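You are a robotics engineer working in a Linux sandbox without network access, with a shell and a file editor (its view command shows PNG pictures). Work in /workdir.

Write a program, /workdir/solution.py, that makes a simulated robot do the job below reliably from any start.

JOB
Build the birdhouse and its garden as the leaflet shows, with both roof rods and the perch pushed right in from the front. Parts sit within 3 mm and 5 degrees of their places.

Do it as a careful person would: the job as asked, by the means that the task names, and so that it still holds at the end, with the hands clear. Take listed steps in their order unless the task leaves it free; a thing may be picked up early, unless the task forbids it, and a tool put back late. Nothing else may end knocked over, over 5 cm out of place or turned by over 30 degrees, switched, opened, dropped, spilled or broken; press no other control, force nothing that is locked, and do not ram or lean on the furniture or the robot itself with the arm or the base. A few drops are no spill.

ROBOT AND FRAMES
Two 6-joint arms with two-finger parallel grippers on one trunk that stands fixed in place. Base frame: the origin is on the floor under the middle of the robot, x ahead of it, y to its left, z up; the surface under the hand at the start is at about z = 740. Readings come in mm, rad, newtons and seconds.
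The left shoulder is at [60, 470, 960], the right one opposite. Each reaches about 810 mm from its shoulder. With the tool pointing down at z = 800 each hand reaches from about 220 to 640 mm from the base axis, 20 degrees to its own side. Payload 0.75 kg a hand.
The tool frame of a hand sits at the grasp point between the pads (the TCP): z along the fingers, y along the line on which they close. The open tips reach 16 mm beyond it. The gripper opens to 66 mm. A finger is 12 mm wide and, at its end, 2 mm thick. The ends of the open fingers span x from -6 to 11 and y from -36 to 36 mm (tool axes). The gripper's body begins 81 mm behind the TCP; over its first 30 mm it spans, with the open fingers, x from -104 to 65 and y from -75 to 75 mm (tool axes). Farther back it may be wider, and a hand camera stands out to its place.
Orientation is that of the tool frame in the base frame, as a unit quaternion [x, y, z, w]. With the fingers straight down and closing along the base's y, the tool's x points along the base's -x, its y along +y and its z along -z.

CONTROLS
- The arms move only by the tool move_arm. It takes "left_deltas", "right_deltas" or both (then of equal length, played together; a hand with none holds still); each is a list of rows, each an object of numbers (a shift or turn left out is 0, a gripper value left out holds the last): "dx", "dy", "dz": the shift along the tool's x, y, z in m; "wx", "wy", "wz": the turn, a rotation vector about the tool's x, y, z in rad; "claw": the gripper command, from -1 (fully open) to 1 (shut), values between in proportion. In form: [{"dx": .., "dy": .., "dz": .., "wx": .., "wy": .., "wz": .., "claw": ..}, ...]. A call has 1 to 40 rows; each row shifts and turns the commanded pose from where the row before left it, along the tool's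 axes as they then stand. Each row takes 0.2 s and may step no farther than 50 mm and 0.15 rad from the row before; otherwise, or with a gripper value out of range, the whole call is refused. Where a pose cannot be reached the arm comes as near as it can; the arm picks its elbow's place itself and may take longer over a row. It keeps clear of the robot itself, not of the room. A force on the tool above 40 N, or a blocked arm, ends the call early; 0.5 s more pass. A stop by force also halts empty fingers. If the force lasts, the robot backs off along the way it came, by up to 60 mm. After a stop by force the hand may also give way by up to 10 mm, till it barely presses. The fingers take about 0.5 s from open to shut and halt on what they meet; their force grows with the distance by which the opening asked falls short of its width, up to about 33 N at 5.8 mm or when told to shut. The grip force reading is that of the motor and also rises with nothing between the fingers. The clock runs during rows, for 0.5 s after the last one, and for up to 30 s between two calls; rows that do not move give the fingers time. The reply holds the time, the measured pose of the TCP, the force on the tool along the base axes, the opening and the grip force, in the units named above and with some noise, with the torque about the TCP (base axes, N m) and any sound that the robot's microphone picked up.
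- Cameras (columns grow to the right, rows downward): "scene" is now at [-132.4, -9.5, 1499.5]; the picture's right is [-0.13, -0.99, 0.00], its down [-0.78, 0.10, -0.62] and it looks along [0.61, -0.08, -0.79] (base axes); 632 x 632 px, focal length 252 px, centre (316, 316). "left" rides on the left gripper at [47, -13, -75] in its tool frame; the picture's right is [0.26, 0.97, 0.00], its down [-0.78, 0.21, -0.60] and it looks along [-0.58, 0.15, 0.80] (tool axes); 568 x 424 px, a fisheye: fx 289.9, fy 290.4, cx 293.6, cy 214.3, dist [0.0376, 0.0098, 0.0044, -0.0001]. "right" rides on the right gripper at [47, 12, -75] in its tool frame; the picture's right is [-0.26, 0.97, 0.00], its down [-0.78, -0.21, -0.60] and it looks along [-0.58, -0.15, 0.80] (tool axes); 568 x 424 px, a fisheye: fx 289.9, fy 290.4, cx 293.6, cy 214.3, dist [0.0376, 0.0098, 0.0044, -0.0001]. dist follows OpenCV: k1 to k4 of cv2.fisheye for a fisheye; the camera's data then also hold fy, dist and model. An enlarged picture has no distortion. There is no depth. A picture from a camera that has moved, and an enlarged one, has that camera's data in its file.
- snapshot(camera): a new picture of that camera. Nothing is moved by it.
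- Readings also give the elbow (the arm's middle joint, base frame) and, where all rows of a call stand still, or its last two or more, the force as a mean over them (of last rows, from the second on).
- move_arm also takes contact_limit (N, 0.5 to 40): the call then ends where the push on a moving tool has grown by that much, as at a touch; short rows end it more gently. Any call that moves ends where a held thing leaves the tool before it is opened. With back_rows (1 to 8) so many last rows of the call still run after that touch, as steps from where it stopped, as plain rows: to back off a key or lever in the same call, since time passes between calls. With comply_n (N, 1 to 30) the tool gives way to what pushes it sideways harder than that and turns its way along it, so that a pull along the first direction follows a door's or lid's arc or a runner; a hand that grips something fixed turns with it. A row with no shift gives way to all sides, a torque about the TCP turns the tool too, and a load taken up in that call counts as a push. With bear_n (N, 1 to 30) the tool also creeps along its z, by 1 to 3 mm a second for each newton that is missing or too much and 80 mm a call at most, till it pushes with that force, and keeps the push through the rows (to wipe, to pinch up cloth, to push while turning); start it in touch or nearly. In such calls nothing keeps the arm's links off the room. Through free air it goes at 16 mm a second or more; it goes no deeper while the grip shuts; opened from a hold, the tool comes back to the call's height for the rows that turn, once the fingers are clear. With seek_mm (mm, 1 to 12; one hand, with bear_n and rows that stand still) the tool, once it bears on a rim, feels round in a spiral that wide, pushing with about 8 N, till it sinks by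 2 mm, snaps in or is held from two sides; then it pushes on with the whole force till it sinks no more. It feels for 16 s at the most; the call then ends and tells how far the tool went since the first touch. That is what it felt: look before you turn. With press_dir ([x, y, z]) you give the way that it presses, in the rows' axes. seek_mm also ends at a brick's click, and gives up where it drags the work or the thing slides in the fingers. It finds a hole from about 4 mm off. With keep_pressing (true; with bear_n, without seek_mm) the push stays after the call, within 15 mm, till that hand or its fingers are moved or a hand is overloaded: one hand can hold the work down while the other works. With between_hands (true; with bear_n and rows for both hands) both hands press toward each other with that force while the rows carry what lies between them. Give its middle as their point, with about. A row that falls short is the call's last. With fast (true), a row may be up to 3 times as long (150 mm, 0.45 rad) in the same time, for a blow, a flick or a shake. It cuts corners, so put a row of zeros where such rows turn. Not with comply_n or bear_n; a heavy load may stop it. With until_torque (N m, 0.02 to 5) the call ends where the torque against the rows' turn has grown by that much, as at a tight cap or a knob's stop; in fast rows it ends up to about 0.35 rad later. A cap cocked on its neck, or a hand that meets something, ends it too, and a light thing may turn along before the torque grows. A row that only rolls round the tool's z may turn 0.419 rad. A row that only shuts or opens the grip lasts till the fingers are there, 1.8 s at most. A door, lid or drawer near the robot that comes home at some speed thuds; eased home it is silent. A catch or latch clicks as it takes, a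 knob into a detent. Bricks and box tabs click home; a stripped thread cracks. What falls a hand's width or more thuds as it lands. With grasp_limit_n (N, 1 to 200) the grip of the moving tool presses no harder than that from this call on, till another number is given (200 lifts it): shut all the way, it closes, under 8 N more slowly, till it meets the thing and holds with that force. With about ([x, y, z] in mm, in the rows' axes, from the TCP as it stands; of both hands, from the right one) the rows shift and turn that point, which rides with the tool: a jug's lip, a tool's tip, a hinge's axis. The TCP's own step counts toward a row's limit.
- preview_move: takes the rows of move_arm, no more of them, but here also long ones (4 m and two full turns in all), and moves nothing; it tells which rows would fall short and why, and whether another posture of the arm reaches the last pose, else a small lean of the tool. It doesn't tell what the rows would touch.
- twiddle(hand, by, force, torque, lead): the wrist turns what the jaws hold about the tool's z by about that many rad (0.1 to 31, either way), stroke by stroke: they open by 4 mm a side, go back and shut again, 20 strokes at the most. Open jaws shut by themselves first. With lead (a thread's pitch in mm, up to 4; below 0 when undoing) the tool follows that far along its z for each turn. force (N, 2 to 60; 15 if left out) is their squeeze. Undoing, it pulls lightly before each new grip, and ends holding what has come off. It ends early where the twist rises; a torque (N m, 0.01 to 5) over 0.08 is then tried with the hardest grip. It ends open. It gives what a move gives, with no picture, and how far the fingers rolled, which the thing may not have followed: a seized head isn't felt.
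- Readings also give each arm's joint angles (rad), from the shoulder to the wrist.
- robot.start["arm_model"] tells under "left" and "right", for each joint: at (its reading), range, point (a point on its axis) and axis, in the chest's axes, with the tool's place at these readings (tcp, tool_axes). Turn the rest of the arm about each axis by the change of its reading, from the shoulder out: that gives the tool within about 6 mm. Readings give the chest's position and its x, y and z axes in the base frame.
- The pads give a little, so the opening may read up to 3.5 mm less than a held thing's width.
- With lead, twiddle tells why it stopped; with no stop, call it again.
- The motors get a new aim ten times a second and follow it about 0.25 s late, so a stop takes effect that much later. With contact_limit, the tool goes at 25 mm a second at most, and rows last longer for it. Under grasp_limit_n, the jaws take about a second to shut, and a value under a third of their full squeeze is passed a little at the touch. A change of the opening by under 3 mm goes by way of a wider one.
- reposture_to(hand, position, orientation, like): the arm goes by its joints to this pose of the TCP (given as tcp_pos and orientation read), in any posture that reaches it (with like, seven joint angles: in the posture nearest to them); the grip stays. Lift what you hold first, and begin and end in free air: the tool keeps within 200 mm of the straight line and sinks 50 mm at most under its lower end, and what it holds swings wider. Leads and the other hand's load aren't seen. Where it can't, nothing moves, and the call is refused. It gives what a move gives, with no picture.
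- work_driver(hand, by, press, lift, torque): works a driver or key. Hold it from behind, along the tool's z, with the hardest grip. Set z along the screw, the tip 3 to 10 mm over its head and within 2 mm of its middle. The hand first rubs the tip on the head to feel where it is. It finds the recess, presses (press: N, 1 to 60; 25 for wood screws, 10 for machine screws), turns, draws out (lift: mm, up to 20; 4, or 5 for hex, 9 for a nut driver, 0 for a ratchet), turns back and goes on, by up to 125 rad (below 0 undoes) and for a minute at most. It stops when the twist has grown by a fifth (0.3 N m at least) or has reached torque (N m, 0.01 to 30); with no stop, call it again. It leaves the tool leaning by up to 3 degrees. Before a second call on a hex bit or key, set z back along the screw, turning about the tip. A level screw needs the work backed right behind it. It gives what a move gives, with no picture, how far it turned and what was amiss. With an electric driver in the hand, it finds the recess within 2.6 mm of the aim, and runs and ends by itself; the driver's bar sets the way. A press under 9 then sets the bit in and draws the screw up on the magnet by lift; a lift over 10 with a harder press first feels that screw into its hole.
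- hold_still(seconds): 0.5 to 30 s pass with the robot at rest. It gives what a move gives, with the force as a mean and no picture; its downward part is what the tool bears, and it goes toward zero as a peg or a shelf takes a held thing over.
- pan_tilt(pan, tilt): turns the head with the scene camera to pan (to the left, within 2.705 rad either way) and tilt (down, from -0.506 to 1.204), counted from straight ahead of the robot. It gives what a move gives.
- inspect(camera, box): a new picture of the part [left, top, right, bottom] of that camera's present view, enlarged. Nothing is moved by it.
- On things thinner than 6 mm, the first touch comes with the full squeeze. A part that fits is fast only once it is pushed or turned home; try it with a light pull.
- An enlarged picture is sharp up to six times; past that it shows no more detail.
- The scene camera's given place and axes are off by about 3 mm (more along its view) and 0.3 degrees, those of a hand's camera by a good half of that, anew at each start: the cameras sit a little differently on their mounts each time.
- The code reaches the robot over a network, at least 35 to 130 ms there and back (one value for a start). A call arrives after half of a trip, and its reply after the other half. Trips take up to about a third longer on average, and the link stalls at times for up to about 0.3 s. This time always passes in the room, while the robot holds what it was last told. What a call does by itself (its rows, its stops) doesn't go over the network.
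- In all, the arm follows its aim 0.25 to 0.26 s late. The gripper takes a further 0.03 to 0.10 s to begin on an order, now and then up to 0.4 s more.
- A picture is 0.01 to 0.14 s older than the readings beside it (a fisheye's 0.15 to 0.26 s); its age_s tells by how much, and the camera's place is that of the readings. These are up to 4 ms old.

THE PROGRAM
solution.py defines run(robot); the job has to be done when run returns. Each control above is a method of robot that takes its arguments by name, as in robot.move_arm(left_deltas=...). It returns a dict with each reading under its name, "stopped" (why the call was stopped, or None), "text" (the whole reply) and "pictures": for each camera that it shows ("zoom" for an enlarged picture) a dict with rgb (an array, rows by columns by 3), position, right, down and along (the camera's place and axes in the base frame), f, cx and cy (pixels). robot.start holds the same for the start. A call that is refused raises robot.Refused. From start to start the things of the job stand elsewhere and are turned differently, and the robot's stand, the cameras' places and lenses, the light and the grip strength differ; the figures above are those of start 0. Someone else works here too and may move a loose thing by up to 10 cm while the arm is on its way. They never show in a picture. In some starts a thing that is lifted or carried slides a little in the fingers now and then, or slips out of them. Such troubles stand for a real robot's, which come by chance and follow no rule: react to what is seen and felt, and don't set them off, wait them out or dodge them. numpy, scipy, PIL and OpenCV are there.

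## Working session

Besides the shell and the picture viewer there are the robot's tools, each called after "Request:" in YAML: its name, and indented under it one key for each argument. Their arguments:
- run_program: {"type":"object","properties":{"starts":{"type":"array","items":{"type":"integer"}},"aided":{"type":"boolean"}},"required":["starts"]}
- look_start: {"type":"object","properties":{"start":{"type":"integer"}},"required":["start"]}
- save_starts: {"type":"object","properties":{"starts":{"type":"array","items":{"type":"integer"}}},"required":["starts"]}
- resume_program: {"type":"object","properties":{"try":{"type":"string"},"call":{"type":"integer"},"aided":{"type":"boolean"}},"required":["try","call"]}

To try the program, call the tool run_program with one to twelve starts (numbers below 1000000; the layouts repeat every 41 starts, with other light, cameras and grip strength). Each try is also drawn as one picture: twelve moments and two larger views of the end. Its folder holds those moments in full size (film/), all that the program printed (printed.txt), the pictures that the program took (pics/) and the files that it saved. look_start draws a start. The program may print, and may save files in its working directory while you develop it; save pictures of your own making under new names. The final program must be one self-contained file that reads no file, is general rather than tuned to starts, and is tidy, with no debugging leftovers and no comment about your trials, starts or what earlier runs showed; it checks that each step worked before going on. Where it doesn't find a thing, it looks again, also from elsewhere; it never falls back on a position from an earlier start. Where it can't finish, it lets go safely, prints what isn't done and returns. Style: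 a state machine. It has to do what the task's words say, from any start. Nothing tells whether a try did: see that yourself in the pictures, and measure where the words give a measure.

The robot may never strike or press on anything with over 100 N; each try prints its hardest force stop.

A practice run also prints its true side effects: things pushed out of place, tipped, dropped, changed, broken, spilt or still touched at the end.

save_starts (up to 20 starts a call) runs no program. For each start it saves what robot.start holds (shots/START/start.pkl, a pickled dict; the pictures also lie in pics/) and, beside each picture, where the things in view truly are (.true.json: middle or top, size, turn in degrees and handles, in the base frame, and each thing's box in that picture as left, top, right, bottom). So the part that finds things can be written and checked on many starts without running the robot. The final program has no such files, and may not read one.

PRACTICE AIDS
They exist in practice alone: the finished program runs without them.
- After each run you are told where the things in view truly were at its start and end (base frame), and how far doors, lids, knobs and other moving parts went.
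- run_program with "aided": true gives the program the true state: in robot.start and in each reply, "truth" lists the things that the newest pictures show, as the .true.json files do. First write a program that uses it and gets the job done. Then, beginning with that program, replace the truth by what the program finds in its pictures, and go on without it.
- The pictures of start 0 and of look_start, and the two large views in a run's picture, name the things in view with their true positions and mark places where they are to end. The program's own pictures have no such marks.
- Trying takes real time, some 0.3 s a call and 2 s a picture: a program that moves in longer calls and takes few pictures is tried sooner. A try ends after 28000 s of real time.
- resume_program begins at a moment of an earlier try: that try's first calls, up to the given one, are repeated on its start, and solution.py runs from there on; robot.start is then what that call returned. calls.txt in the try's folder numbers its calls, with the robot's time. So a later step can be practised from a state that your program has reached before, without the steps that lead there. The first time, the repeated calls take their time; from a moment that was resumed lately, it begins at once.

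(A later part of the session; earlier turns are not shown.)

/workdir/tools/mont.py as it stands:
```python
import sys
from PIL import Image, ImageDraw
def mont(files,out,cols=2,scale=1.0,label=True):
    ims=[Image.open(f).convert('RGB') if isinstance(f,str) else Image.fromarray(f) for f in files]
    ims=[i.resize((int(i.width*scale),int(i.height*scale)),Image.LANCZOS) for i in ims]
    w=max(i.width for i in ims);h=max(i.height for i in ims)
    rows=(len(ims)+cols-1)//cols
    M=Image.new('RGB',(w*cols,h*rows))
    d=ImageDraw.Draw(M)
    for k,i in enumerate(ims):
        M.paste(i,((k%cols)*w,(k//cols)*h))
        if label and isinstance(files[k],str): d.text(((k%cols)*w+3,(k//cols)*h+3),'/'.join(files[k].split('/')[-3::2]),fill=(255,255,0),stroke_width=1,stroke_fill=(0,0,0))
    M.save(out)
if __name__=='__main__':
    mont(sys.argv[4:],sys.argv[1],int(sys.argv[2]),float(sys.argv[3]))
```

```bash
cd /workdir; d=$(ls -d runs/*|tail -1); ls $d; cat $d/printed.txt
```

```text
calls.txt
film
film.png
log.pkl
pics
printed.txt
solution.py
/workdir/runs/003_start0 2
[351.1, -272.8, 1061.1]
1 {} {} -> 0.9 [350.7, -273.1, 1061.2] [-0.002, 1.0, -0.005, -0.007] [0.595, -0.017, 0.0, 1.588, 0.0, 1.588, 0.592] [-3.4, -2.6, -1.8] None 0.75
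5 {} {} -> 2.5 [350.8, -273.0, 1061.2] [-0.002, 1.0, -0.005, -0.007] [0.595, -0.017, 0.0, 1.588, 0.0, 1.588, 0.592] [-3.8, -2.6, -2.3] None 1.02
6 {'dz': 0.02, 'dx': -0.01, 'dy': 0.01} {} -> 4.3 [408.0, -217.5, 939.1] [-0.003, 1.0, -0.008, -0.01] [0.628, 0.311, 0.0, 1.56, 0.0, 1.297, 0.621] [-7.8, -6.0, -0.7] None 1.11
1 {} {} -> 5.2 [408.5, -216.7, 939.2] [-0.003, 1.0, -0.007, -0.009] [0.628, 0.311, 0.0, 1.559, 0.0, 1.293, 0.623] [-5.7, -5.1, -0.2] None 0.52
10 {} {} -> 7.8 [408.9, -216.3, 939.3] [-0.003, 1.0, -0.006, -0.008] [0.628, 0.312, 0.0, 1.557, 0.0, 1.293, 0.623] [-6.4, -4.7, -1.3] None 1.93
40 {} {} -> 16.4 [409.6, -215.4, 939.7] [-0.003, 1.0, -0.005, -0.007] [0.63, 0.314, 0.0, 1.553, 0.0, 1.293, 0.623] [-3.1, -2.3, -0.2] None 4.4
1 {'dy': -0.001} {} -> 17.2 [409.7, -215.3, 939.7] [-0.003, 1.0, -0.005, -0.007] [0.63, 0.314, 0.0, 1.553, 0.0, 1.293, 0.623] [-3.9, -3.3, 0.8] None 1.34
1 {'dy': -0.001} {} -> 18.0 [409.7, -215.3, 939.7] [-0.003, 1.0, -0.005, -0.007] [0.63, 0.314, 0.0, 1.553, 0.0, 1.293, 0.623] [-2.5, -2.1, -1.3] None 0.7
1 {'dy': -0.001} {} -> 18.9 [409.7, -215.3, 939.7] [-0.003, 1.0, -0.005, -0.007] [0.63, 0.314, 0.0, 1.553, 0.0, 1.293, 0.623] [-0.4, -0.2, 0.1] None 0.53
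1 {'dy': -0.001} {} -> 19.7 [410.1, -216.2, 939.7] [-0.002, 1.0, -0.005, -0.007] [0.628, 0.314, 0.0, 1.553, 0.0, 1.292, 0.623] [5.0, 5.1, 2.0] None 0.53
1 {'dy': -0.001} {} -> 20.5 [410.3, -217.0, 939.2] [-0.002, 1.0, -0.005, -0.008] [0.625, 0.314, 0.0, 1.555, 0.0, 1.292, 0.621] [6.0, 3.7, 1.2] None 0.56
1 {'dy': -0.001} {} -> 21.3 [410.2, -218.0, 938.2] [-0.002, 1.0, -0.006, -0.009] [0.625, 0.314, 0.0, 1.559, 0.0, 1.292, 0.62] [7.1, 5.1, 1.0] None 0.77
1 {'dy': -0.001} {} -> 22.1 [410.3, -218.3, 938.2] [-0.002, 1.0, -0.006, -0.009] [0.623, 0.314, 0.0, 1.559, 0.0, 1.292, 0.62] [5.5, 4.2, 0.0] None 0.8
1 {'dy': -0.001} {} -> 23.0 [410.3, -218.6, 938.2] [-0.002, 1.0, -0.006, -0.009] [0.623, 0.312, 0.0, 1.559, 0.0, 1.292, 0.618] [5.2, 4.9, 1.1] None 1.2
1 {'dy': -0.001} {} -> 23.8 [410.5, -220.1, 937.8] [-0.002, 1.0, -0.007, -0.01] [0.62, 0.312, 0.0, 1.56, 0.0, 1.292, 0.616] [8.5, 5.5, 2.3] None 0.56
1 {'dy': -0.001} {} -> 24.6 [410.6, -221.6, 936.9] [-0.002, 1.0, -0.008, -0.011] [0.616, 0.312, 0.0, 1.566, 0.0, 1.292, 0.613] [8.4, 7.0, 0.8] None 0.54
1 {'dz': -0.002} {} -> 25.4 [410.2, -222.3, 936.0] [-0.001, 1.0, -0.009, -0.011] [0.616, 0.312, 0.0, 1.567, 0.0, 1.292, 0.613] [5.5, 4.8, -1.2] None 0.63
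1 {'dz': -0.002} {} -> 26.3 [409.8, -222.6, 936.1] [-0.001, 1.0, -0.009, -0.012] [0.616, 0.312, 0.0, 1.567, 0.0, 1.293, 0.613] [4.4, 3.0, -3.5] None 0.74
1 {'dz': -0.002} {} -> 27.1 [408.8, -223.7, 937.0] [-0.001, 1.0, -0.011, -0.015] [0.616, 0.311, 0.0, 1.567, 0.0, 1.3, 0.613] [3.1, 2.3, -4.8] None 0.71
1 {'dz': -0.002} {} -> 27.9 [408.0, -224.2, 938.1] [-0.001, 1.0, -0.011, -0.017] [0.616, 0.309, 0.0, 1.567, 0.0, 1.307, 0.613] [-0.2, 0.7, -6.7] None 0.54
1 {'dz': -0.002} {} -> 28.7 [408.6, -223.8, 939.8] [-0.001, 1.0, -0.011, -0.016] [0.616, 0.309, 0.0, 1.56, 0.0, 1.312, 0.613] [-0.5, 0.1, -5.3] None 1.22
1 {'dz': -0.002} {} -> 29.6 [408.4, -223.9, 942.3] [-0.001, 1.0, -0.011, -0.016] [0.614, 0.305, 0.0, 1.557, 0.0, 1.319, 0.611] [0.1, 1.0, -6.3] None 0.63
1 {'dz': -0.002} {} -> 30.4 [408.8, -224.1, 943.3] [-0.001, 1.0, -0.01, -0.015] [0.614, 0.304, 0.0, 1.557, 0.0, 1.319, 0.611] [1.5, 1.9, -4.9] None 0.61
1 {'dz': -0.002} {} -> 31.3 [407.9, -224.6, 945.4] [-0.001, 1.0, -0.011, -0.016] [0.614, 0.3, 0.0, 1.557, 0.0, 1.325, 0.611] [1.2, 0.7, -5.4] None 0.66
1 {'dz': -0.002} {} -> 32.1 [407.9, -224.6, 947.2] [-0.001, 1.0, -0.011, -0.017] [0.614, 0.298, 0.0, 1.55, 0.0, 1.333, 0.611] [0.1, 0.6, -5.7] None 0.49
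1 {'dz': -0.002} {} -> 32.9 [408.8, -223.8, 950.6] [-0.001, 1.0, -0.01, -0.016] [0.614, 0.298, 0.0, 1.539, 0.0, 1.342, 0.611] [-0.2, -0.2, -5.8] None 0.57
1 {'dz': 0.002} {} -> 33.8 [408.9, -223.7, 950.9] [-0.001, 1.0, -0.011, -0.015] [0.614, 0.298, 0.0, 1.539, 0.0, 1.342, 0.611] [1.7, 1.7, -2.8] None 1.18
1 {'dz': 0.002} {} -> 34.6 [409.6, -223.3, 950.8] [-0.001, 1.0, -0.01, -0.013] [0.614, 0.298, 0.0, 1.539, 0.0, 1.339, 0.611] [6.5, 4.1, 0.3] None 0.52
1 {'dz': 0.002} {} -> 35.4 [410.2, -222.8, 950.8] [-0.001, 1.0, -0.008, -0.011] [0.614, 0.297, 0.0, 1.539, 0.0, 1.333, 0.611] [6.0, 3.8, 0.5] None 0.61
1 {'dz': 0.002} {} -> 36.2 [411.0, -222.2, 950.6] [-0.001, 1.0, -0.006, -0.009] [0.614, 0.297, 0.0, 1.541, 0.0, 1.326, 0.611] [6.2, 5.4, 2.9] None 0.61
1 {'dz': 0.002} {} -> 37.1 [411.1, -222.2, 948.8] [-0.001, 1.0, -0.005, -0.008] [0.614, 0.297, 0.0, 1.546, 0.0, 1.318, 0.611] [5.5, 4.8, 2.2] None 0.52
1 {'dz': 0.002} {} -> 37.9 [411.3, -222.0, 948.5] [-0.001, 1.0, -0.005, -0.007] [0.614, 0.297, 0.0, 1.548, 0.0, 1.314, 0.611] [5.3, 4.3, 2.9] None 0.5
1 {'dz': 0.002} {} -> 38.7 [411.1, -222.3, 947.0] [-0.001, 1.0, -0.005, -0.007] [0.614, 0.297, 0.0, 1.553, 0.0, 1.309, 0.611] [4.5, 4.3, 2.4] None 0.49
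1 {'dz': 0.002} {} -> 39.5 [410.5, -222.7, 945.1] [-0.001, 1.0, -0.005, -0.007] [0.614, 0.297, 0.0, 1.56, 0.0, 1.302, 0.611] [4.6, 2.3, 2.7] None 1.4
1 {'dz': 0.002} {} -> 40.3 [410.5, -222.7, 944.6] [-0.001, 1.0, -0.004, -0.007] [0.614, 0.297, 0.0, 1.562, 0.0, 1.3, 0.611] [4.9, 2.9, 3.3] None 0.76
1 {'dz': 0.002} {} -> 41.2 [410.5, -222.6, 943.2] [-0.001, 1.0, -0.003, -0.005] [0.614, 0.297, 0.0, 1.567, 0.0, 1.292, 0.611] [3.5, 2.7, 3.6] None 0.78
scene 1.2784390449523926 taken
scene 1.8625731468200684 {'position': array([-132.4,   -9.5, 1499.5]), 'right': array([-0.1263, -0.992 ,  0.    ]), 'down': array([-0.781 ,  0.0994, -0.6165]), 'along': array([ 0.6116, -0.0779, -0.7873]), 'f': 797.5, 'cx': 682.6, 'cy': 761.6, 'age_s': 0.104} (632, 632, 3)
right 1.6835150718688965 taken
right 1.436249017715454 {'position': array([ 364. , -209.1, 1018.7]), 'right': array([ 0.2545,  0.967 , -0.0113]), 'down': array([ 0.7818, -0.1989,  0.5909]), 'along': array([ 0.5692, -0.1592, -0.8066]), 'f': 679.9, 'cx': 552.0, 'cy': 398.0, 'age_s': 0.181} (568, 568, 3)
left 1.5228164196014404 taken
left 1.4673089981079102 {'position': array([ 301.2,   35.6, 1081.4]), 'right': array([-0.2496,  0.9682,  0.0144]), 'down': array([0.7813, 0.1925, 0.5936]), 'along': array([ 0.572 ,  0.1594, -0.8046]), 'f': 679.9, 'cx': 552.0, 'cy': 398.0, 'age_s': 0.183} (568, 568, 3)
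right hand would fall short: row 1 (row 1: the arm is stretched; short by 231.0 mm and 0.0 rad; no clear posture reaches the last pose from here)
```

```bash
cd /workdir; mkdir -p src exp
cat > tools/kin.py <<'EOF'
import numpy as np
from scipy.spatial.transform import Rotation as Rot
def pose(R=None,p=(0,0,0)):
    T=np.eye(4)
    if R is not None: T[:3,:3]=R
    T[:3,3]=p
    return T
def inv(T): return pose(T[:3,:3].T,-T[:3,:3].T@T[:3,3])
def rv(v): return Rot.from_rotvec(v).as_matrix()
def vr(R): return Rot.from_matrix(R).as_rotvec()
def rx(a): c,s=np.cos(a),np.sin(a); return np.array([[1,0,0],[0,c,-s],[0,s,c]])
def ry(a): c,s=np.cos(a),np.sin(a); return np.array([[c,0,s],[0,1,0],[-s,0,c]])
def rz(a): c,s=np.cos(a),np.sin(a); return np.array([[c,-s,0],[s,c,0],[0,0,1]])
class Kin:
    def __init__(s,m,chest):
        k=[0,1,3,4,5,6]
        s.at=np.array(m['at'])[k]; s.rng=np.array(m['range'])[k]
        s.pt=np.array(m['point'])[k]+chest; s.ax=np.array(m['axis'])[k]; s.ax/=np.linalg.norm(s.ax,axis=1)[:,None]
        s.T0=pose(Rot.from_matrix(np.array(m['tool_axes']).T).as_matrix(),np.array(m['tcp'])+chest)
    def fkj(s,q):
        M=np.eye(4);P=[];A=[]
        for i in range(6):
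            P.append(M[:3,:3]@s.pt[i]+M[:3,3]);A.append(M[:3,:3]@s.ax[i])
            R=rv(s.ax[i]*(q[i]-s.at[i])); M=M@pose(R,s.pt[i]-R@s.pt[i])
        T=M@s.T0;P=np.array(P);A=np.array(A)
        return T,np.vstack([np.cross(A,T[:3,3]-P).T,A.T])
    def fk(s,q): return s.fkj(q)[0]
    def ik(s,T,q):
        q=np.array(q,float)
        for it in range(100):
            F,J=s.fkj(q); e=np.r_[T[:3,3]-F[:3,3],200*vr(T[:3,:3]@F[:3,:3].T)]; J[3:]*=200
            if np.linalg.norm(e)<1e-4: return q
            d=np.linalg.solve(J.T@J+4*np.eye(6),J.T@e); q=q+d*min(1,0.3/np.abs(d).max())
        return None
def tool(p,z,x):
    z=np.array(z,float);z/=np.linalg.norm(z);x=np.array(x,float);x-=z*(x@z);x/=np.linalg.norm(x)
    return pose(np.c_[x,np.cross(z,x),z],p)
class Arm:
    def __init__(s,robot,side):
        s.r=robot;s.side=side;s.k=Kin(robot.start['arm_model'][side],np.array([0,0,960.]))
        s.read(robot.start); s.cmd=s.T.copy(); s.qc=s.k.ik(s.cmd,s.q); s.log=[]
    def read(s,r):
        s.last=r
        s.T=pose(Rot.from_quat(r[s.side+'_orientation']).as_matrix(),r[s.side+'_tcp_pos'])
        s.qr=np.array(r[s.side+'_joint angles'])[[0,1,3,4,5,6]]
        s.q=s.k.ik(s.T,s.qr)
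        if s.q is None: s.q=s.qr
    def send(s,Ts,claw=None,tag='',**kw):
        for i in range(0,len(Ts),40):
            rows=[]
            for T in Ts[i:i+40]:
                D=inv(s.cmd)@T; s.cmd=T
                row=dict(zip(['dx','dy','dz','wx','wy','wz'],map(float,np.r_[D[:3,3]/1000,vr(D[:3,:3])])))
                if claw is not None: row['claw']=claw
                rows.append(row)
            r=s.r.move_arm(**{s.side+'_deltas':rows},**kw); s.read(r)
        s.qc=s.k.ik(s.cmd,s.q); s.note(tag)
        return r
    def note(s,tag):
        s.log.append(dict(tag=tag,cmd=s.cmd.copy(),T=s.T.copy(),q=s.q,qc=s.qc,r={a:b for a,b in s.last.items() if a!='pictures'}))
    def line(s,T,step=30,**kw):
        a=s.cmd;w=vr(T[:3,:3]@a[:3,:3].T);d=T[:3,3]-a[:3,3]
        n=int(max(np.linalg.norm(d)/step,np.linalg.norm(w)/0.14))+1
        return s.send([pose(rv(w*t)@a[:3,:3],a[:3,3]+d*t) for t in np.arange(1,n+1)/n],**kw)
    def repost(s,T,like=None):
        kw={} if like is None else dict(like=[float(v) for v in np.insert(like,2,0)])
        r=s.r.reposture_to(hand=s.side,position=T[:3,3].tolist(),orientation=Rot.from_matrix(T[:3,:3]).as_quat().tolist(),**kw)
        s.read(r); s.cmd=T.copy(); s.qc=s.k.ik(T,s.q); s.note('repost'); return r
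EOF
cat > solution.py <<'EOF'
import sys; sys.path.insert(0,'/workdir/tools')
from kin import *
import pickle
def run(robot):
    A=Arm(robot,'right')
    T=tool([400,-100,930],[0,0,-1],[-1,0,0])
    r=A.repost(T,A.q); print(r['text'][-300:])
    for i in range(6): A.send([T]*5,tag='hold')
    q0=A.qc.copy(); q=q0.copy()
    sc=np.array([1,1,1,2,2,2])*0.001
    for sg,n in ((1,25),(-1,35)):
        for i in range(n):
            q=q+sg*sc; A.send([A.k.fk(q)],tag='step')
    rng=np.random.default_rng(0)
    for i in range(12):
        q=q0+rng.normal(size=6)*0.03; A.line(A.k.fk(q),step=8,tag='rand')
        A.send([A.k.fk(q)]*3,tag='after')
    pickle.dump(A.log,open('log.pkl','wb'))
EOF
```

```text
(no output)
```

Request:
run_program:
  starts: [0,6]

```text
start 0: the program ran to its end; ended at 94 s after 91 calls; force stops 0; side effects: none; picture: runs/004_start0/film.png
truly, at the start (base frame, mm): birdhouse floor middle [500.0, -69.0, 749.0], turned -83.0 degrees; plain gable middle [515.0, 322.0, 818.0], turned 0.0 degrees; entrance gable middle [515.0, 264.0, 818.0], turned 0.0 degrees; side wall middle [514.0, 214.0, 796.0], turned 0.0 degrees; roof panel middle [518.0, -299.0, 787.0], turned 159.0 degrees; side wall middle [514.0, 160.0, 796.0], turned 0.0 degrees; roof panel middle [502.0, -351.0, 787.0], turned 159.0 degrees; ridge board middle [533.0, -247.0, 771.0], turned -17.0 degrees; picket fence middle [352.0, 193.0, 770.0], turned -4.0 degrees; wooden tulip middle [566.0, 69.0, 767.0], turned -84.0 degrees; picket fence middle [348.0, 143.0, 770.0], turned -4.0 degrees; wooden tulip middle [286.0, -4.0, 767.0], turned 74.0 degrees; roof rod middle [316.0, -275.0, 765.0], turned -2.0 degrees; roof rod middle [271.0, -273.0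, 765.0], turned -2.0 degrees; perch middle [361.0, -278.0, 765.0], turned -2.0 degrees; garden holder middle [353.0, 218.0, 747.0], turned -94.0 degrees
truly, at the end (base frame, mm): birdhouse floor middle [500.0, -69.0, 749.0], turned -83.0 degrees; plain gable middle [515.0, 322.0, 818.0], turned 0.0 degrees; entrance gable middle [515.0, 264.0, 818.0], turned 0.0 degrees; side wall middle [514.0, 214.0, 796.0], turned 0.0 degrees; roof panel middle [518.0, -299.0, 787.0], turned 159.0 degrees; side wall middle [514.0, 160.0, 796.0], turned 0.0 degrees; roof panel middle [502.0, -351.0, 787.0], turned 159.0 degrees; ridge board middle [533.0, -247.0, 771.0], turned -17.0 degrees; picket fence middle [352.0, 193.0, 770.0], turned -4.0 degrees; wooden tulip middle [566.0, 69.0, 767.0], turned -84.0 degrees; picket fence middle [348.0, 143.0, 770.0], turned -4.0 degrees; wooden tulip middle [286.0, -4.0, 767.0], turned 74.0 degrees; roof rod middle [316.0, -275.0, 765.0], turned -2.0 degrees; roof rod middle [271.0, -273.0, 765.0], turned -2.0 degrees; perch middle [361.0, -278.0, 765.0], turned -2.0 degrees; rod rest middle [316.0, -279.0, 754.0], turned -2.0 degrees
[-0.22, 0.17, 0.01]
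right_finger_gap: 66.0
right_finger_force: 0.1
right_joint angles: [0.827, 0.557, 0.0, 1.22, 0.0, 1.395, 0.822]
right_elbow: [201.1, -316.6, 1182.0]
chest position: [-0.1, -0.2, 960.0]
chest axes: [[1.0, 0.0, 0.0], [0.0, 1.0, 0.0], [0.0, 0.0, 1.0]]
head pan, tilt: [-0.127, 0.906]

start 6: the program ran to its end; ended at 86 s after 91 calls; force stops 0; side effects: none; picture: runs/004_start6/film.png
truly, at the start (base frame, mm): birdhouse floor middle [457.0, 7.0, 749.0], turned -91.0 degrees; plain gable middle [501.0, 414.0, 818.0], turned -1.0 degrees; entrance gable middle [500.0, 357.0, 818.0], turned -1.0 degrees; side wall middle [498.0, 306.0, 796.0], turned -1.0 degrees; roof panel middle [528.0, -186.0, 787.0], turned 178.0 degrees; side wall middle [497.0, 252.0, 796.0], turned -1.0 degrees; roof panel middle [531.0, -240.0, 787.0], turned 178.0 degrees; ridge board middle [525.0, -133.0, 771.0], turned 3.0 degrees; picket fence middle [294.0, 184.0, 770.0], turned 5.0 degrees; wooden tulip middle [485.0, 151.0, 767.0], turned -179.0 degrees; picket fence middle [299.0, 135.0, 770.0], turned 5.0 degrees; wooden tulip middle [324.0, 384.0, 767.0], turned 61.0 degrees; roof rod middle [344.0, -187.0, 765.0], turned 9.0 degrees; roof rod middle [299.0, -194.0, 765.0], turned 9.0 degrees; perch middle [388.0, -181.0, 765.0], turned 9.0 degrees; garden holder middle [292.0, 209.0, 747.0], turned -85.0 degrees
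truly, at the end (base frame, mm): birdhouse floor middle [457.0, 7.0, 749.0], turned -91.0 degrees; plain gable middle [501.0, 414.0, 818.0], turned -1.0 degrees; entrance gable middle [500.0, 357.0, 818.0], turned -1.0 degrees; side wall middle [498.0, 306.0, 796.0], turned -1.0 degrees; roof panel middle [528.0, -186.0, 787.0], turned 178.0 degrees; side wall middle [497.0, 252.0, 796.0], turned -1.0 degrees; roof panel middle [531.0, -240.0, 787.0], turned 178.0 degrees; ridge board middle [525.0, -133.0, 771.0], turned 3.0 degrees; picket fence middle [294.0, 184.0, 770.0], turned 5.0 degrees; wooden tulip middle [485.0, 151.0, 767.0], turned -179.0 degrees; picket fence middle [299.0, 135.0, 770.0], turned 5.0 degrees; wooden tulip middle [324.0, 384.0, 767.0], turned 61.0 degrees; roof rod middle [344.0, -187.0, 765.0], turned 9.0 degrees; roof rod middle [299.0, -194.0, 765.0], turned 9.0 degrees; perch middle [388.0, -181.0, 765.0], turned 9.0 degrees; rod rest middle [344.0, -191.0, 754.0], turned 9.0 degrees
 [-0.12, 0.19, -0.01]
right_finger_gap: 65.9
right_finger_force: 0.0
right_joint angles: [0.822, 0.553, 0.0, 1.208, 0.0, 1.391, 0.829]
right_elbow: [201.9, -317.9, 1184.2]
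chest position: [0.0, 0.1, 960.0]
chest axes: [[1.0, 0.0, 0.0], [0.0, 1.0, 0.0], [0.0, 0.0, 1.0]]
head pan, tilt: [0.077, 0.726]
```

```bash
cd /workdir; ls -la --time-style=full-iso runs/*/solution.py runs/*/log.pkl; python3 -c "import matplotlib; print(matplotlib.__version__)"; python3 -c "import cv2,scipy,numpy; print(cv2.__version__,scipy.__version__,numpy.__version__)"; which gcc cc g++
```

```text
-rw-r--r-- 1 agent agent    637 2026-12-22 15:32:36.485806023 +0000 runs/002_start0/solution.py
-rw-r--r-- 1 agent agent  70844 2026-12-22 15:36:59.925342468 +0000 runs/003_start0/log.pkl
-rw-r--r-- 1 agent agent   1145 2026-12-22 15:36:18.078425421 +0000 runs/003_start0/solution.py
-rw-r--r-- 1 agent agent 222959 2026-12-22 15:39:26.435736215 +0000 runs/004_start0/log.pkl
-rw-r--r-- 1 agent agent    662 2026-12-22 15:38:02.380819673 +0000 runs/004_start0/solution.py
-rw-r--r-- 1 agent agent 223026 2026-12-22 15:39:26.010437701 +0000 runs/004_start6/log.pkl
-rw-r--r-- 1 agent agent    662 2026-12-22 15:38:03.759880058 +0000 runs/004_start6/solution.py
4.12.0 1.16.1 2.3.5Traceback (most recent call last):
  File "<string>", line 1, in <module>
    import matplotlib; print(matplotlib.__version__)
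    ^^^^^^^^^^^^^^^^^
ModuleNotFoundError: No module named 'matplotlib'
which: no gcc in (/usr/local/sbin:/usr/local/bin:/usr/sbin:/usr/bin:/sbin:/bin)
which: no cc in (/usr/local/sbin:/usr/local/bin:/usr/sbin:/usr/bin:/sbin:/bin)
which: no g++ in (/usr/local/sbin:/usr/local/bin:/usr/sbin:/usr/bin:/sbin:/bin)
```

```bash
cd /workdir; cat > tools/plot.py <<'EOF'
import numpy as np, cv2
COL=[(200,0,0),(0,140,0),(0,0,220),(0,150,200),(180,0,180),(120,120,0),(0,0,0),(128,128,128)]
def panel(series,title='',w=400,h=220,line=True):
    im=np.full((h,w,3),255,np.uint8)
    S=[(np.arange(len(s)),np.asarray(s,float)) if np.ndim(s)==1 else (np.asarray(s[0],float),np.asarray(s[1],float)) for s in series]
    X=np.concatenate([s[0] for s in S]);Y=np.concatenate([s[1] for s in S])
    x0,x1,y0,y1=np.nanmin(X),np.nanmax(X)+1e-9,np.nanmin(Y),np.nanmax(Y)+1e-9
    fx=lambda x:45+(x-x0)/(x1-x0)*(w-55); fy=lambda y:h-18-(y-y0)/(y1-y0)*(h-36)
    def ticks(a,b):
        st=10**np.floor(np.log10((b-a)/3)); st*=[m for m in(1,2,5,10) if (b-a)/(st*m)<8][0]
        return np.arange(np.ceil(a/st),b/st)*st
    for t in ticks(y0,y1):
        cv2.line(im,(45,int(fy(t))),(w,int(fy(t))),(220,220,220));cv2.putText(im,'%g'%t,(2,int(fy(t))+4),0,0.35,(0,0,0))
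    for t in ticks(x0,x1):
        cv2.line(im,(int(fx(t)),15),(int(fx(t)),h-15),(220,220,220));cv2.putText(im,'%g'%t,(int(fx(t))-8,h-4),0,0.35,(0,0,0))
    for k,(x,y) in enumerate(S):
        ok=np.isfinite(y);P=np.c_[fx(x[ok]),fy(y[ok])].astype(np.int32)
        if line: cv2.polylines(im,[P],False,COL[k%8])
        for p in P: cv2.circle(im,tuple(map(int,p)),1 if line else 2,COL[k%8],-1)
    cv2.putText(im,title,(50,11),0,0.42,(0,0,0))
    return im
def grid(ps,out,cols=3):
    while len(ps)%cols: ps.append(np.full_like(ps[0],255))
    cv2.imwrite(out,np.vstack([np.hstack(ps[i:i+cols]) for i in range(0,len(ps),cols)]))
EOF
python3 - <<'EOF'
import sys; sys.path.insert(0,'tools')
from plot import *; import pickle
ps=[]
for s in (0,6):
    L=pickle.load(open(f'runs/004_start{s}/log.pkl','rb'))
    q=np.array([l['q'] for l in L]);qc=np.array([l['qc'] for l in L])
    for j in range(6): ps.append(panel([(q[:67,j]-qc[0,j])*1e3,(qc[:67,j]-qc[0,j])*1e3,(q-qc)[:,j]*1e3],f's{s} j{j} mrad: q blue, cmd green, err red',w=500,h=260))
grid(ps,'v/a.png')
EOF
```

```text
(no output)
```

View /workdir/v/a.png

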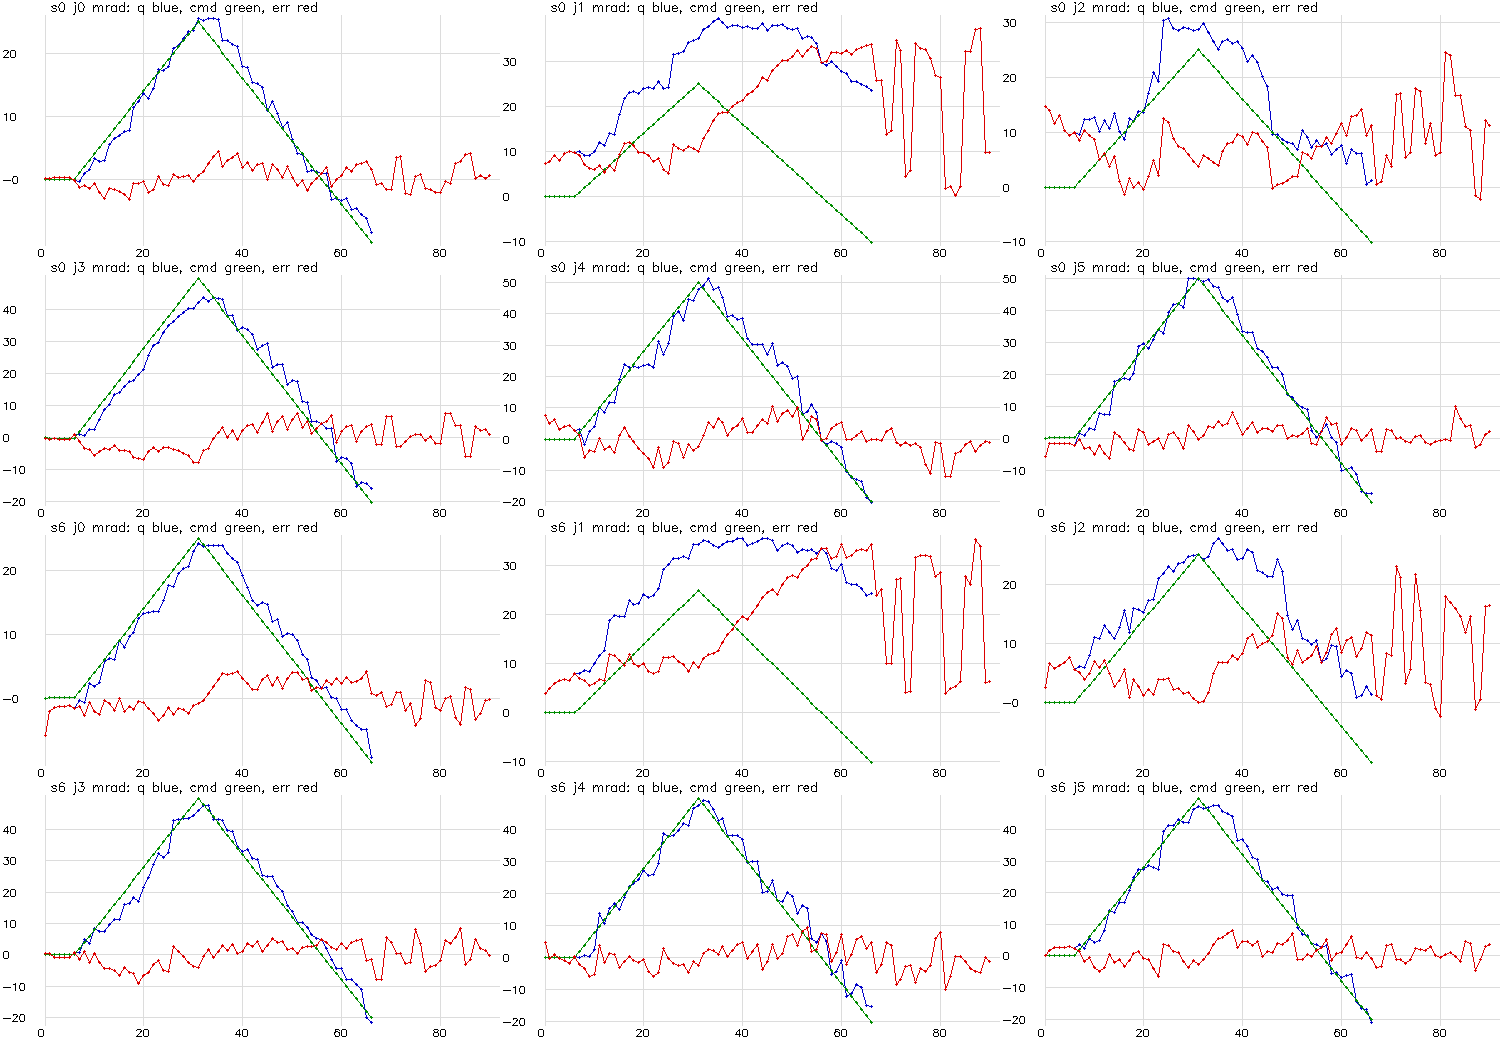

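```bash
cd /workdir
cat > solution.py <<'EOF'
import sys; sys.path.insert(0,'/workdir/tools')
from kin import *
import pickle
def pix(c,P):
    v=np.array(P)-c['position']; x,y,z=v@c['right'],v@c['down'],v@c['along']
    if 'dist' in c:
        r=np.hypot(x,y);t=np.arctan2(r,z);k=c['dist'];td=t*(1+k[0]*t**2+k[1]*t**4+k[2]*t**6+k[3]*t**8)
        return np.array([c['cx']+c['f']*td*x/r,c['cy']+c['fy']*td*y/r])
    return np.array([c['cx']+c['f']*x/z,c['cy']+c['f']*y/z])
def run(robot):
    L=Arm(robot,'left');R=Arm(robot,'right'); out=[]
    def shot(cam,tag,box=None):
        r=robot.snapshot(camera=cam) if box is None else robot.inspect(camera=cam,box=[float(b) for b in box])
        p=list(r['pictures'].values())[0]
        out.append(dict(tag=tag,cam=cam,pic=p,box=box,left=(L.T,L.q),right=(R.T,R.q),truth=r.get('truth'))); return p
    S=robot.start['pictures']['scene']
    def sz(P,size,tag):
        u=pix(S,P);h=S['f']*size/2/((np.array(P)-S['position'])@S['along']); shot('scene',tag,[*(u-h),*(u+h)])
    L.repost(tool([250,450,1050],[0,0,-1],[-1,0,0]),L.q); R.repost(tool([250,-450,1050],[0,0,-1],[-1,0,0]),R.q)
    tr={}
    for t in robot.start['truth']: tr.setdefault(t['name'],[]).append(t)
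    F=np.array(tr['birdhouse floor'][0]['centre'])
    sz(F,300,'floor')
    for A,sg in((L,1),(R,-1)):
        for dp,z,x in [((-60,40,140),(0,0,-1),(-1,0,0)),((-60,40,140),(0,0,-1),(0,1,0)),((-30,40,90),(0.2,-0.2,-1),(-1,1,0)),((-40,40,200),(0.2,-0.2,-1),(-1,1,0)),
                       ((-40,40,120),(0.6,-0.6,-1),(0,-1,0)),((-40,40,120),(1,-1,-1),(1,-0.5,0)),((-40,40,120),(1,0,-1),(0,1,0)),((-60,40,140),(0,0,-1),(-1,0,0))]:
            m=np.array([1,sg,1])
            try: A.repost(tool(F+dp*m,z*m,x*m),A.q)
            except robot.Refused as e: print(e); continue
            A.send([A.cmd]*2)
            p=shot(A.side,'cal'); u=pix(p,F); u=np.clip(u,[150,150],[418,274]); shot(A.side,'calz',[*(u-150),*(u+150)])
        sz(A.T[:3,3]+[0,0,60],350,'hand')
        A.repost(tool([250,450*sg,1050],[0,0,-1],[-1,0,0]),A.q)
    pickle.dump(out,open('shots.pkl','wb'))
EOF
```

```text
(no output)
```

Request:
run_program:
  starts: [6,13]
  aided: true

```text
start 6: the program ran to its end; ended at 59 s after 71 calls; force stops 0; side effects: none; picture: runs/005_start6/film.png
truly, at the start (base frame, mm): birdhouse floor middle [457.0, 7.0, 749.0], turned -91.0 degrees; plain gable middle [501.0, 414.0, 818.0], turned -1.0 degrees; entrance gable middle [500.0, 357.0, 818.0], turned -1.0 degrees; side wall middle [498.0, 306.0, 796.0], turned -1.0 degrees; roof panel middle [528.0, -186.0, 787.0], turned 178.0 degrees; side wall middle [497.0, 252.0, 796.0], turned -1.0 degrees; roof panel middle [531.0, -240.0, 787.0], turned 178.0 degrees; ridge board middle [525.0, -133.0, 771.0], turned 3.0 degrees; picket fence middle [294.0, 184.0, 770.0], turned 5.0 degrees; wooden tulip middle [485.0, 151.0, 767.0], turned -179.0 degrees; picket fence middle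 [299.0, 135.0, 770.0], turned 5.0 degrees; wooden tulip middle [324.0, 384.0, 767.0], turned 61.0 degrees; roof rod middle [344.0, -187.0, 765.0], turned 9.0 degrees; roof rod middle [299.0, -194.0, 765.0], turned 9.0 degrees; perch middle [388.0, -181.0, 765.0], turned 9.0 degrees; garden holder middle [292.0, 209.0, 747.0], turned -85.0 degrees
truly, at the end (base frame, mm): birdhouse floor middle [457.0, 7.0, 749.0], turned -91.0 degrees; plain gable middle [501.0, 414.0, 818.0], turned -1.0 degrees; entrance gable middle [500.0, 357.0, 818.0], turned -1.0 degrees; side wall middle [498.0, 306.0, 796.0], turned -1.0 degrees; roof panel middle [528.0, -186.0, 787.0], turned 178.0 degrees; side wall middle [497.0, 252.0, 796.0], turned -1.0 degrees; roof panel middle [531.0, -240.0, 787.0], turned 178.0 degrees; ridge board middle [525.0, -133.0, 771.0], turned 3.0 degrees; picket fence middle [294.0, 184.0, 770.0], turned 5.0 degrees; wooden tulip middle [485.0, 151.0, 767.0], turned -179.0 degrees; picket fence middle [299.0, 135.0, 770.0], turned 5.0 degrees; wooden tulip middle [324.0, 384.0, 767.0], turned 61.0 degrees; roof rod middle [344.0, -187.0, 765.0], turned 9.0 degrees; roof rod middle [299.0, -194.0, 765.0], turned 9.0 degrees; perch middle [388.0, -181.0, 765.0], turned 9.0 degrees; garden holder middle [292.0, 209.0, 747.0], turned -85.0 degrees

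start 13: the program ran to its end; ended at 51 s after 62 calls; force stops 0; side effects: none; picture: runs/005_start13/film.png
truly, at the start (base frame, mm): birdhouse floor middle [455.0, 62.0, 749.0], turned -99.0 degrees; plain gable middle [532.0, 394.0, 818.0], turned -1.0 degrees; entrance gable middle [531.0, 337.0, 818.0], turned -1.0 degrees; side wall middle [531.0, 286.0, 796.0], turned -1.0 degrees; roof panel middle [524.0, -182.0, 787.0], turned -176.0 degrees; side wall middle [530.0, 232.0, 796.0], turned -1.0 degrees; roof panel middle [532.0, -235.0, 787.0], turned -176.0 degrees; ridge board middle [515.0, -128.0, 771.0], turned 9.0 degrees; picket fence middle [373.0, 264.0, 770.0], turned 4.0 degrees; wooden tulip middle [296.0, 222.0, 767.0], turned -3.0 degrees; picket fence middle [377.0, 214.0, 770.0], turned 4.0 degrees; wooden tulip middle [271.0, 309.0, 767.0], turned 52.0 degrees; roof rod middle [320.0, -162.0, 765.0], turned -1.0 degrees; roof rod middle [275.0, -161.0, 765.0], turned -1.0 degrees; perch middle [394.0, -203.0, 746.0], turned -178.0 degrees; rod rest middle [319.0, -166.0, 754.0], turned -1.0 degrees
truly, at the end (base frame, mm): birdhouse floor middle [455.0, 62.0, 749.0], turned -99.0 degrees; plain gable middle [532.0, 394.0, 818.0], turned -1.0 degrees; entrance gable middle [531.0, 337.0, 818.0], turned -1.0 degrees; side wall middle [531.0, 286.0, 796.0], turned -1.0 degrees; roof panel middle [524.0, -182.0, 787.0], turned -176.0 degrees; side wall middle [530.0, 232.0, 796.0], turned -1.0 degrees; roof panel middle [532.0, -235.0, 787.0], turned -176.0 degrees; ridge board middle [515.0, -128.0, 771.0], turned 9.0 degrees; picket fence middle [373.0, 264.0, 770.0], turned 4.0 degrees; wooden tulip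 middle [296.0, 222.0, 767.0], turned -3.0 degrees; picket fence middle [377.0, 214.0, 770.0], turned 4.0 degrees; wooden tulip middle [271.0, 309.0, 767.0], turned 52.0 degrees; roof rod middle [320.0, -162.0, 765.0], turned -1.0 degrees; roof rod middle [275.0, -161.0, 765.0], turned -1.0 degrees; perch middle [394.0, -203.0, 746.0], turned -178.0 degrees; garden holder middle [371.0, 289.0, 747.0], turned -86.0 degrees
it found no way there; nothing moved
it found no way there; nothing moved
it found no way there; nothing moved
```

```bash
cd /workdir; python3 - <<'EOF'
import sys; sys.path.insert(0,'tools')
from mont import mont; import pickle
S=pickle.load(open('runs/005_start6/shots.pkl','rb'))
print([(i,s['tag'],s['cam']) for i,s in enumerate(S)])
mont([S[i]['pic']['rgb'] for i in (0,1,2,9,10,17)],'v/a.png',3,0.8)
EOF
```

```text
[(0, 'floor', 'scene'), (1, 'cal', 'left'), (2, 'calz', 'left'), (3, 'cal', 'left'), (4, 'calz', 'left'), (5, 'cal', 'left'), (6, 'calz', 'left'), (7, 'cal', 'left'), (8, 'calz', 'left'), (9, 'cal', 'left'), (10, 'calz', 'left'), (11, 'cal', 'left'), (12, 'calz', 'left'), (13, 'cal', 'left'), (14, 'calz', 'left'), (15, 'cal', 'left'), (16, 'calz', 'left'), (17, 'hand', 'scene'), (18, 'cal', 'right'), (19, 'calz', 'right'), (20, 'cal', 'right'), (21, 'calz', 'right'), (22, 'cal', 'right'), (23, 'calz', 'right'), (24, 'cal', 'right'), (25, 'calz', 'right'), (26, 'cal', 'right'), (27, 'calz', 'right'), (28, 'cal', 'right'), (29, 'calz', 'right'), (30, 'cal', 'right'), (31, 'calz', 'right'), (32, 'cal', 'right'), (33, 'calz', 'right'), (34, 'hand', 'scene')]
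```

View /workdir/v/a.png

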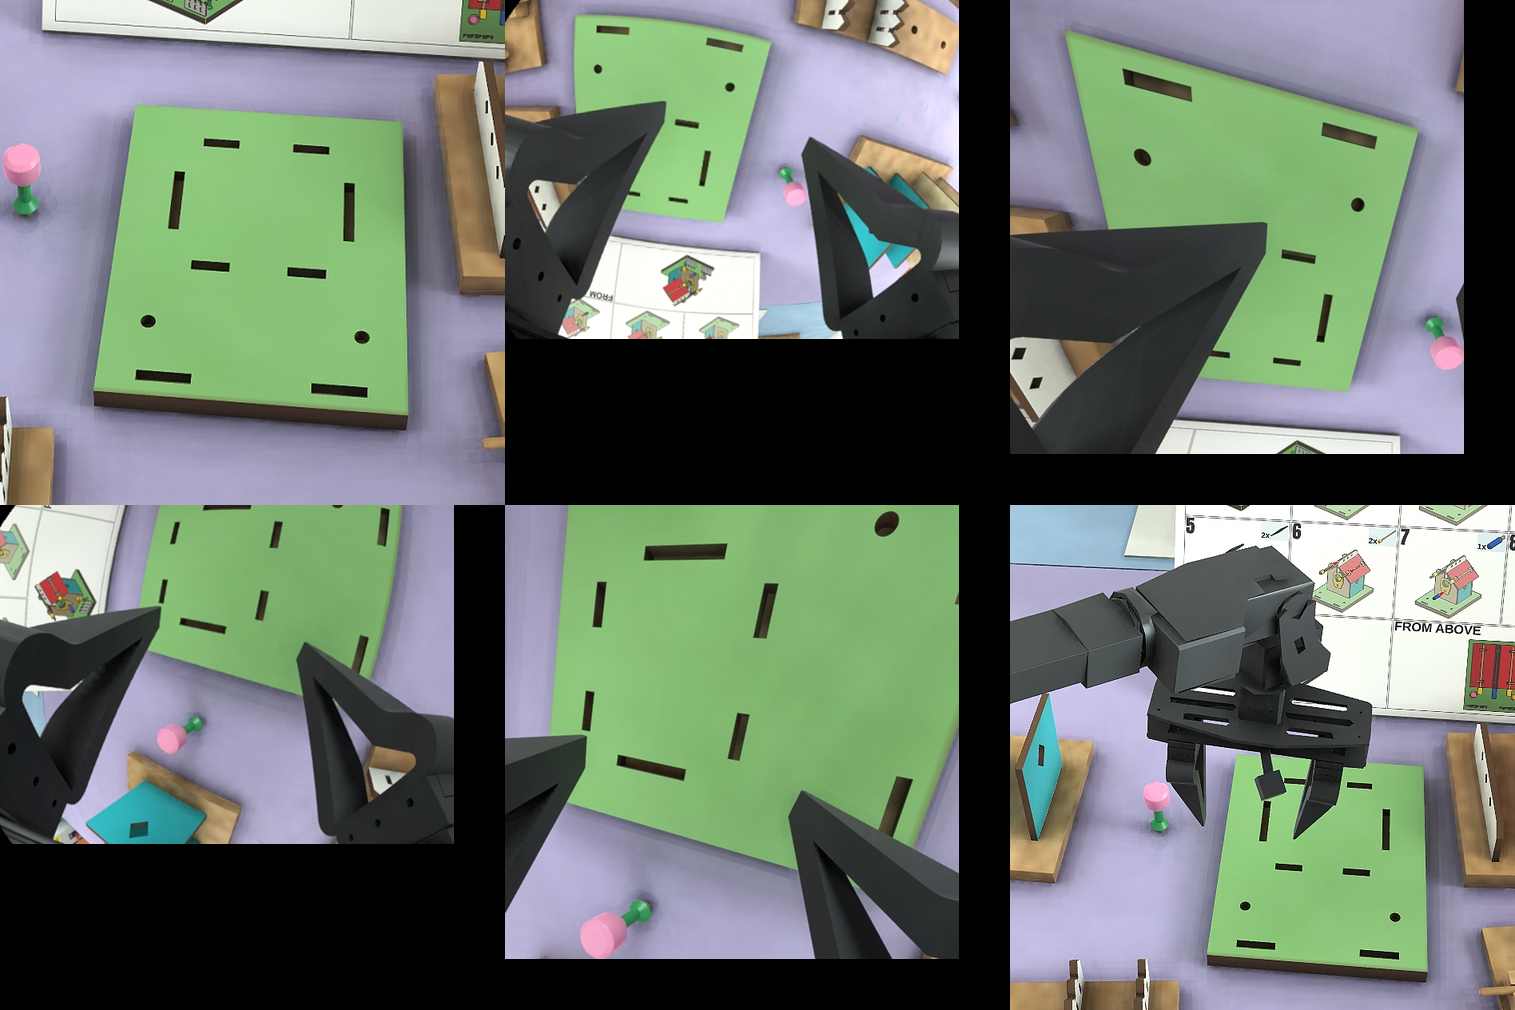

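```bash
cd /workdir; cat > tools/cam.py <<'EOF'
import numpy as np, cv2
from kin import *
def camT(c): return pose(Rot.from_matrix(np.c_[c['right'],c['down'],c['along']]).as_matrix(),c['position'])
def proj(c,P,T=None):
    T=camT(c) if T is None else T
    v=(np.asarray(P,float)-T[:3,3])@T[:3,:3]; x,y,z=v[...,0],v[...,1],v[...,2]
    if 'dist' in c:
        r=np.hypot(x,y)+1e-9;t=np.arctan2(r,z);k=c['dist'];td=t*(1+k[0]*t**2+k[1]*t**4+k[2]*t**6+k[3]*t**8)
        return np.stack([c['cx']+c['f']*td*x/r,c['cy']+c['fy']*td*y/r],-1)-0.5
    return np.stack([c['cx']+c['f']*x/z,c['cy']+c['f']*y/z],-1)-0.5
def rectify(c,F,xr,yr,res,T=None):
    x,y=np.meshgrid(np.arange(xr[0],xr[1],1/res),np.arange(yr[1],yr[0],-1/res))
    P=np.stack([x,y,0*x],-1)@F[:3,:3].T+F[:3,3]; u=proj(c,P,T).astype(np.float32)
    return cv2.remap(c['rgb'],u[...,0],u[...,1],cv2.INTER_CUBIC)
def gridon(im,xr,yr,res,step=10):
    im=im.copy();o=im.copy()
    for x in range(int(np.ceil(xr[0]/step))*step,int(xr[1])+1,step):
        u=int(round((x-xr[0])*res));cv2.line(o,(u,0),(u,im.shape[0]),(0,0,255))
    for y in range(int(np.ceil(yr[0]/step))*step,int(yr[1])+1,step):
        v=int(round((yr[1]-y)*res));cv2.line(o,(0,v),(im.shape[1],v),(0,0,255))
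    im=cv2.addWeighted(im,0.7,o,0.3,0)
    for x in range(int(np.ceil(xr[0]/step))*step,int(xr[1])+1,step): cv2.putText(im,str(x),(int((x-xr[0])*res)-8,10),0,0.35,(0,0,160))
    for y in range(int(np.ceil(yr[0]/step))*step,int(yr[1])+1,step): cv2.putText(im,str(y),(0,int((yr[1]-y)*res)+4),0,0.35,(0,0,160))
    return im
EOF
python3 - <<'EOF'
import sys; sys.path.insert(0,'tools')
from cam import *; import pickle
from scipy import ndimage as ni
np.set_printoptions(precision=2,suppress=True,linewidth=200)
for st,(x,y,a) in ((6,(457,7,-91)),(13,(455,62,-99))):
    S=pickle.load(open(f'runs/005_start{st}/shots.pkl','rb'))
    c=S[0]['pic'];res=10
    im=rectify(c,pose(rz(np.radians(a)),[x,y,758]),(-100,100),(-120,120),res).astype(float)
    g=im[...,1]-0.5*(im[...,0]+im[...,2]); m=g>np.median(g[900:1500,800:1200])*0.4
    fill=ni.binary_fill_holes(m); cs,_=cv2.findContours(fill.astype(np.uint8),0,1); cc=max(cs,key=len)
    (u,v),(w,h),an=cv2.minAreaRect(cc); print('outer',u/res-100,120-v/res,w/res,h/res,an)
    an=np.radians((an+45)%90-45); Rm=np.array([[np.cos(an),np.sin(an)],[np.sin(an),-np.cos(an)]])
    G=im[...,1]; dk=(G<(np.median(G[m])+25)/2)&ni.binary_erosion(fill,iterations=20); lab,n=ni.label(dk)
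    for k in range(1,n+1):
        vv,uu=np.nonzero(lab==k); P=np.c_[uu-u,vv-v]@Rm.T/res
        print(P.mean(0),P.std(0)*12**.5,P.std(0)*4)
EOF
```

```text
outer 4.151342773437506 -1.5958618164062557 210.438330078125 170.67637939453124 89.7364501953125
[28.05 77.11] [22.4   6.35] [25.87  7.33]
[-27.95  77.03] [22.21  6.3 ] [25.65  7.27]
[52.09 30.1 ] [ 6.32 44.36] [ 7.3  51.22]
[-52.06  29.99] [ 6.27 44.18] [ 7.24 51.02]
[ 28.04 -17.02] [22.31  6.35] [25.76  7.34]
[-28.05 -17.06] [22.32  6.3 ] [25.77  7.28]
[ 60.07 -58.05] [7.27 7.25] [8.39 8.37]
[-60.17 -58.14] [7.28 7.29] [8.4  8.42]
[ 48.02 -93.04] [30.41  6.27] [35.12  7.24]
[-48.18 -93.1 ] [30.36  6.24] [35.06  7.21]
outer 0.8365051269531278 8.314160156249997 170.19788818359376 210.3974609375 0.49929696321487427
[-27.95  77.02] [22.32  6.32] [25.78  7.3 ]
[27.92 76.93] [22.25  6.31] [25.7   7.29]
[-51.92  30.05] [ 6.31 44.27] [ 7.29 51.12]
[51.94 29.88] [ 6.28 44.3 ] [ 7.25 51.15]
[-27.86 -17.12] [22.31  6.32] [25.76  7.3 ]
[ 28.04 -17.18] [22.28  6.34] [25.73  7.32]
[-59.79 -58.09] [7.26 7.25] [8.38 8.37]
[ 59.98 -58.22] [7.25 7.26] [8.37 8.38]
[-47.85 -93.05] [30.35  6.24] [35.04  7.21]
[ 48.   -93.14] [30.34  6.22] [35.04  7.18]
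```

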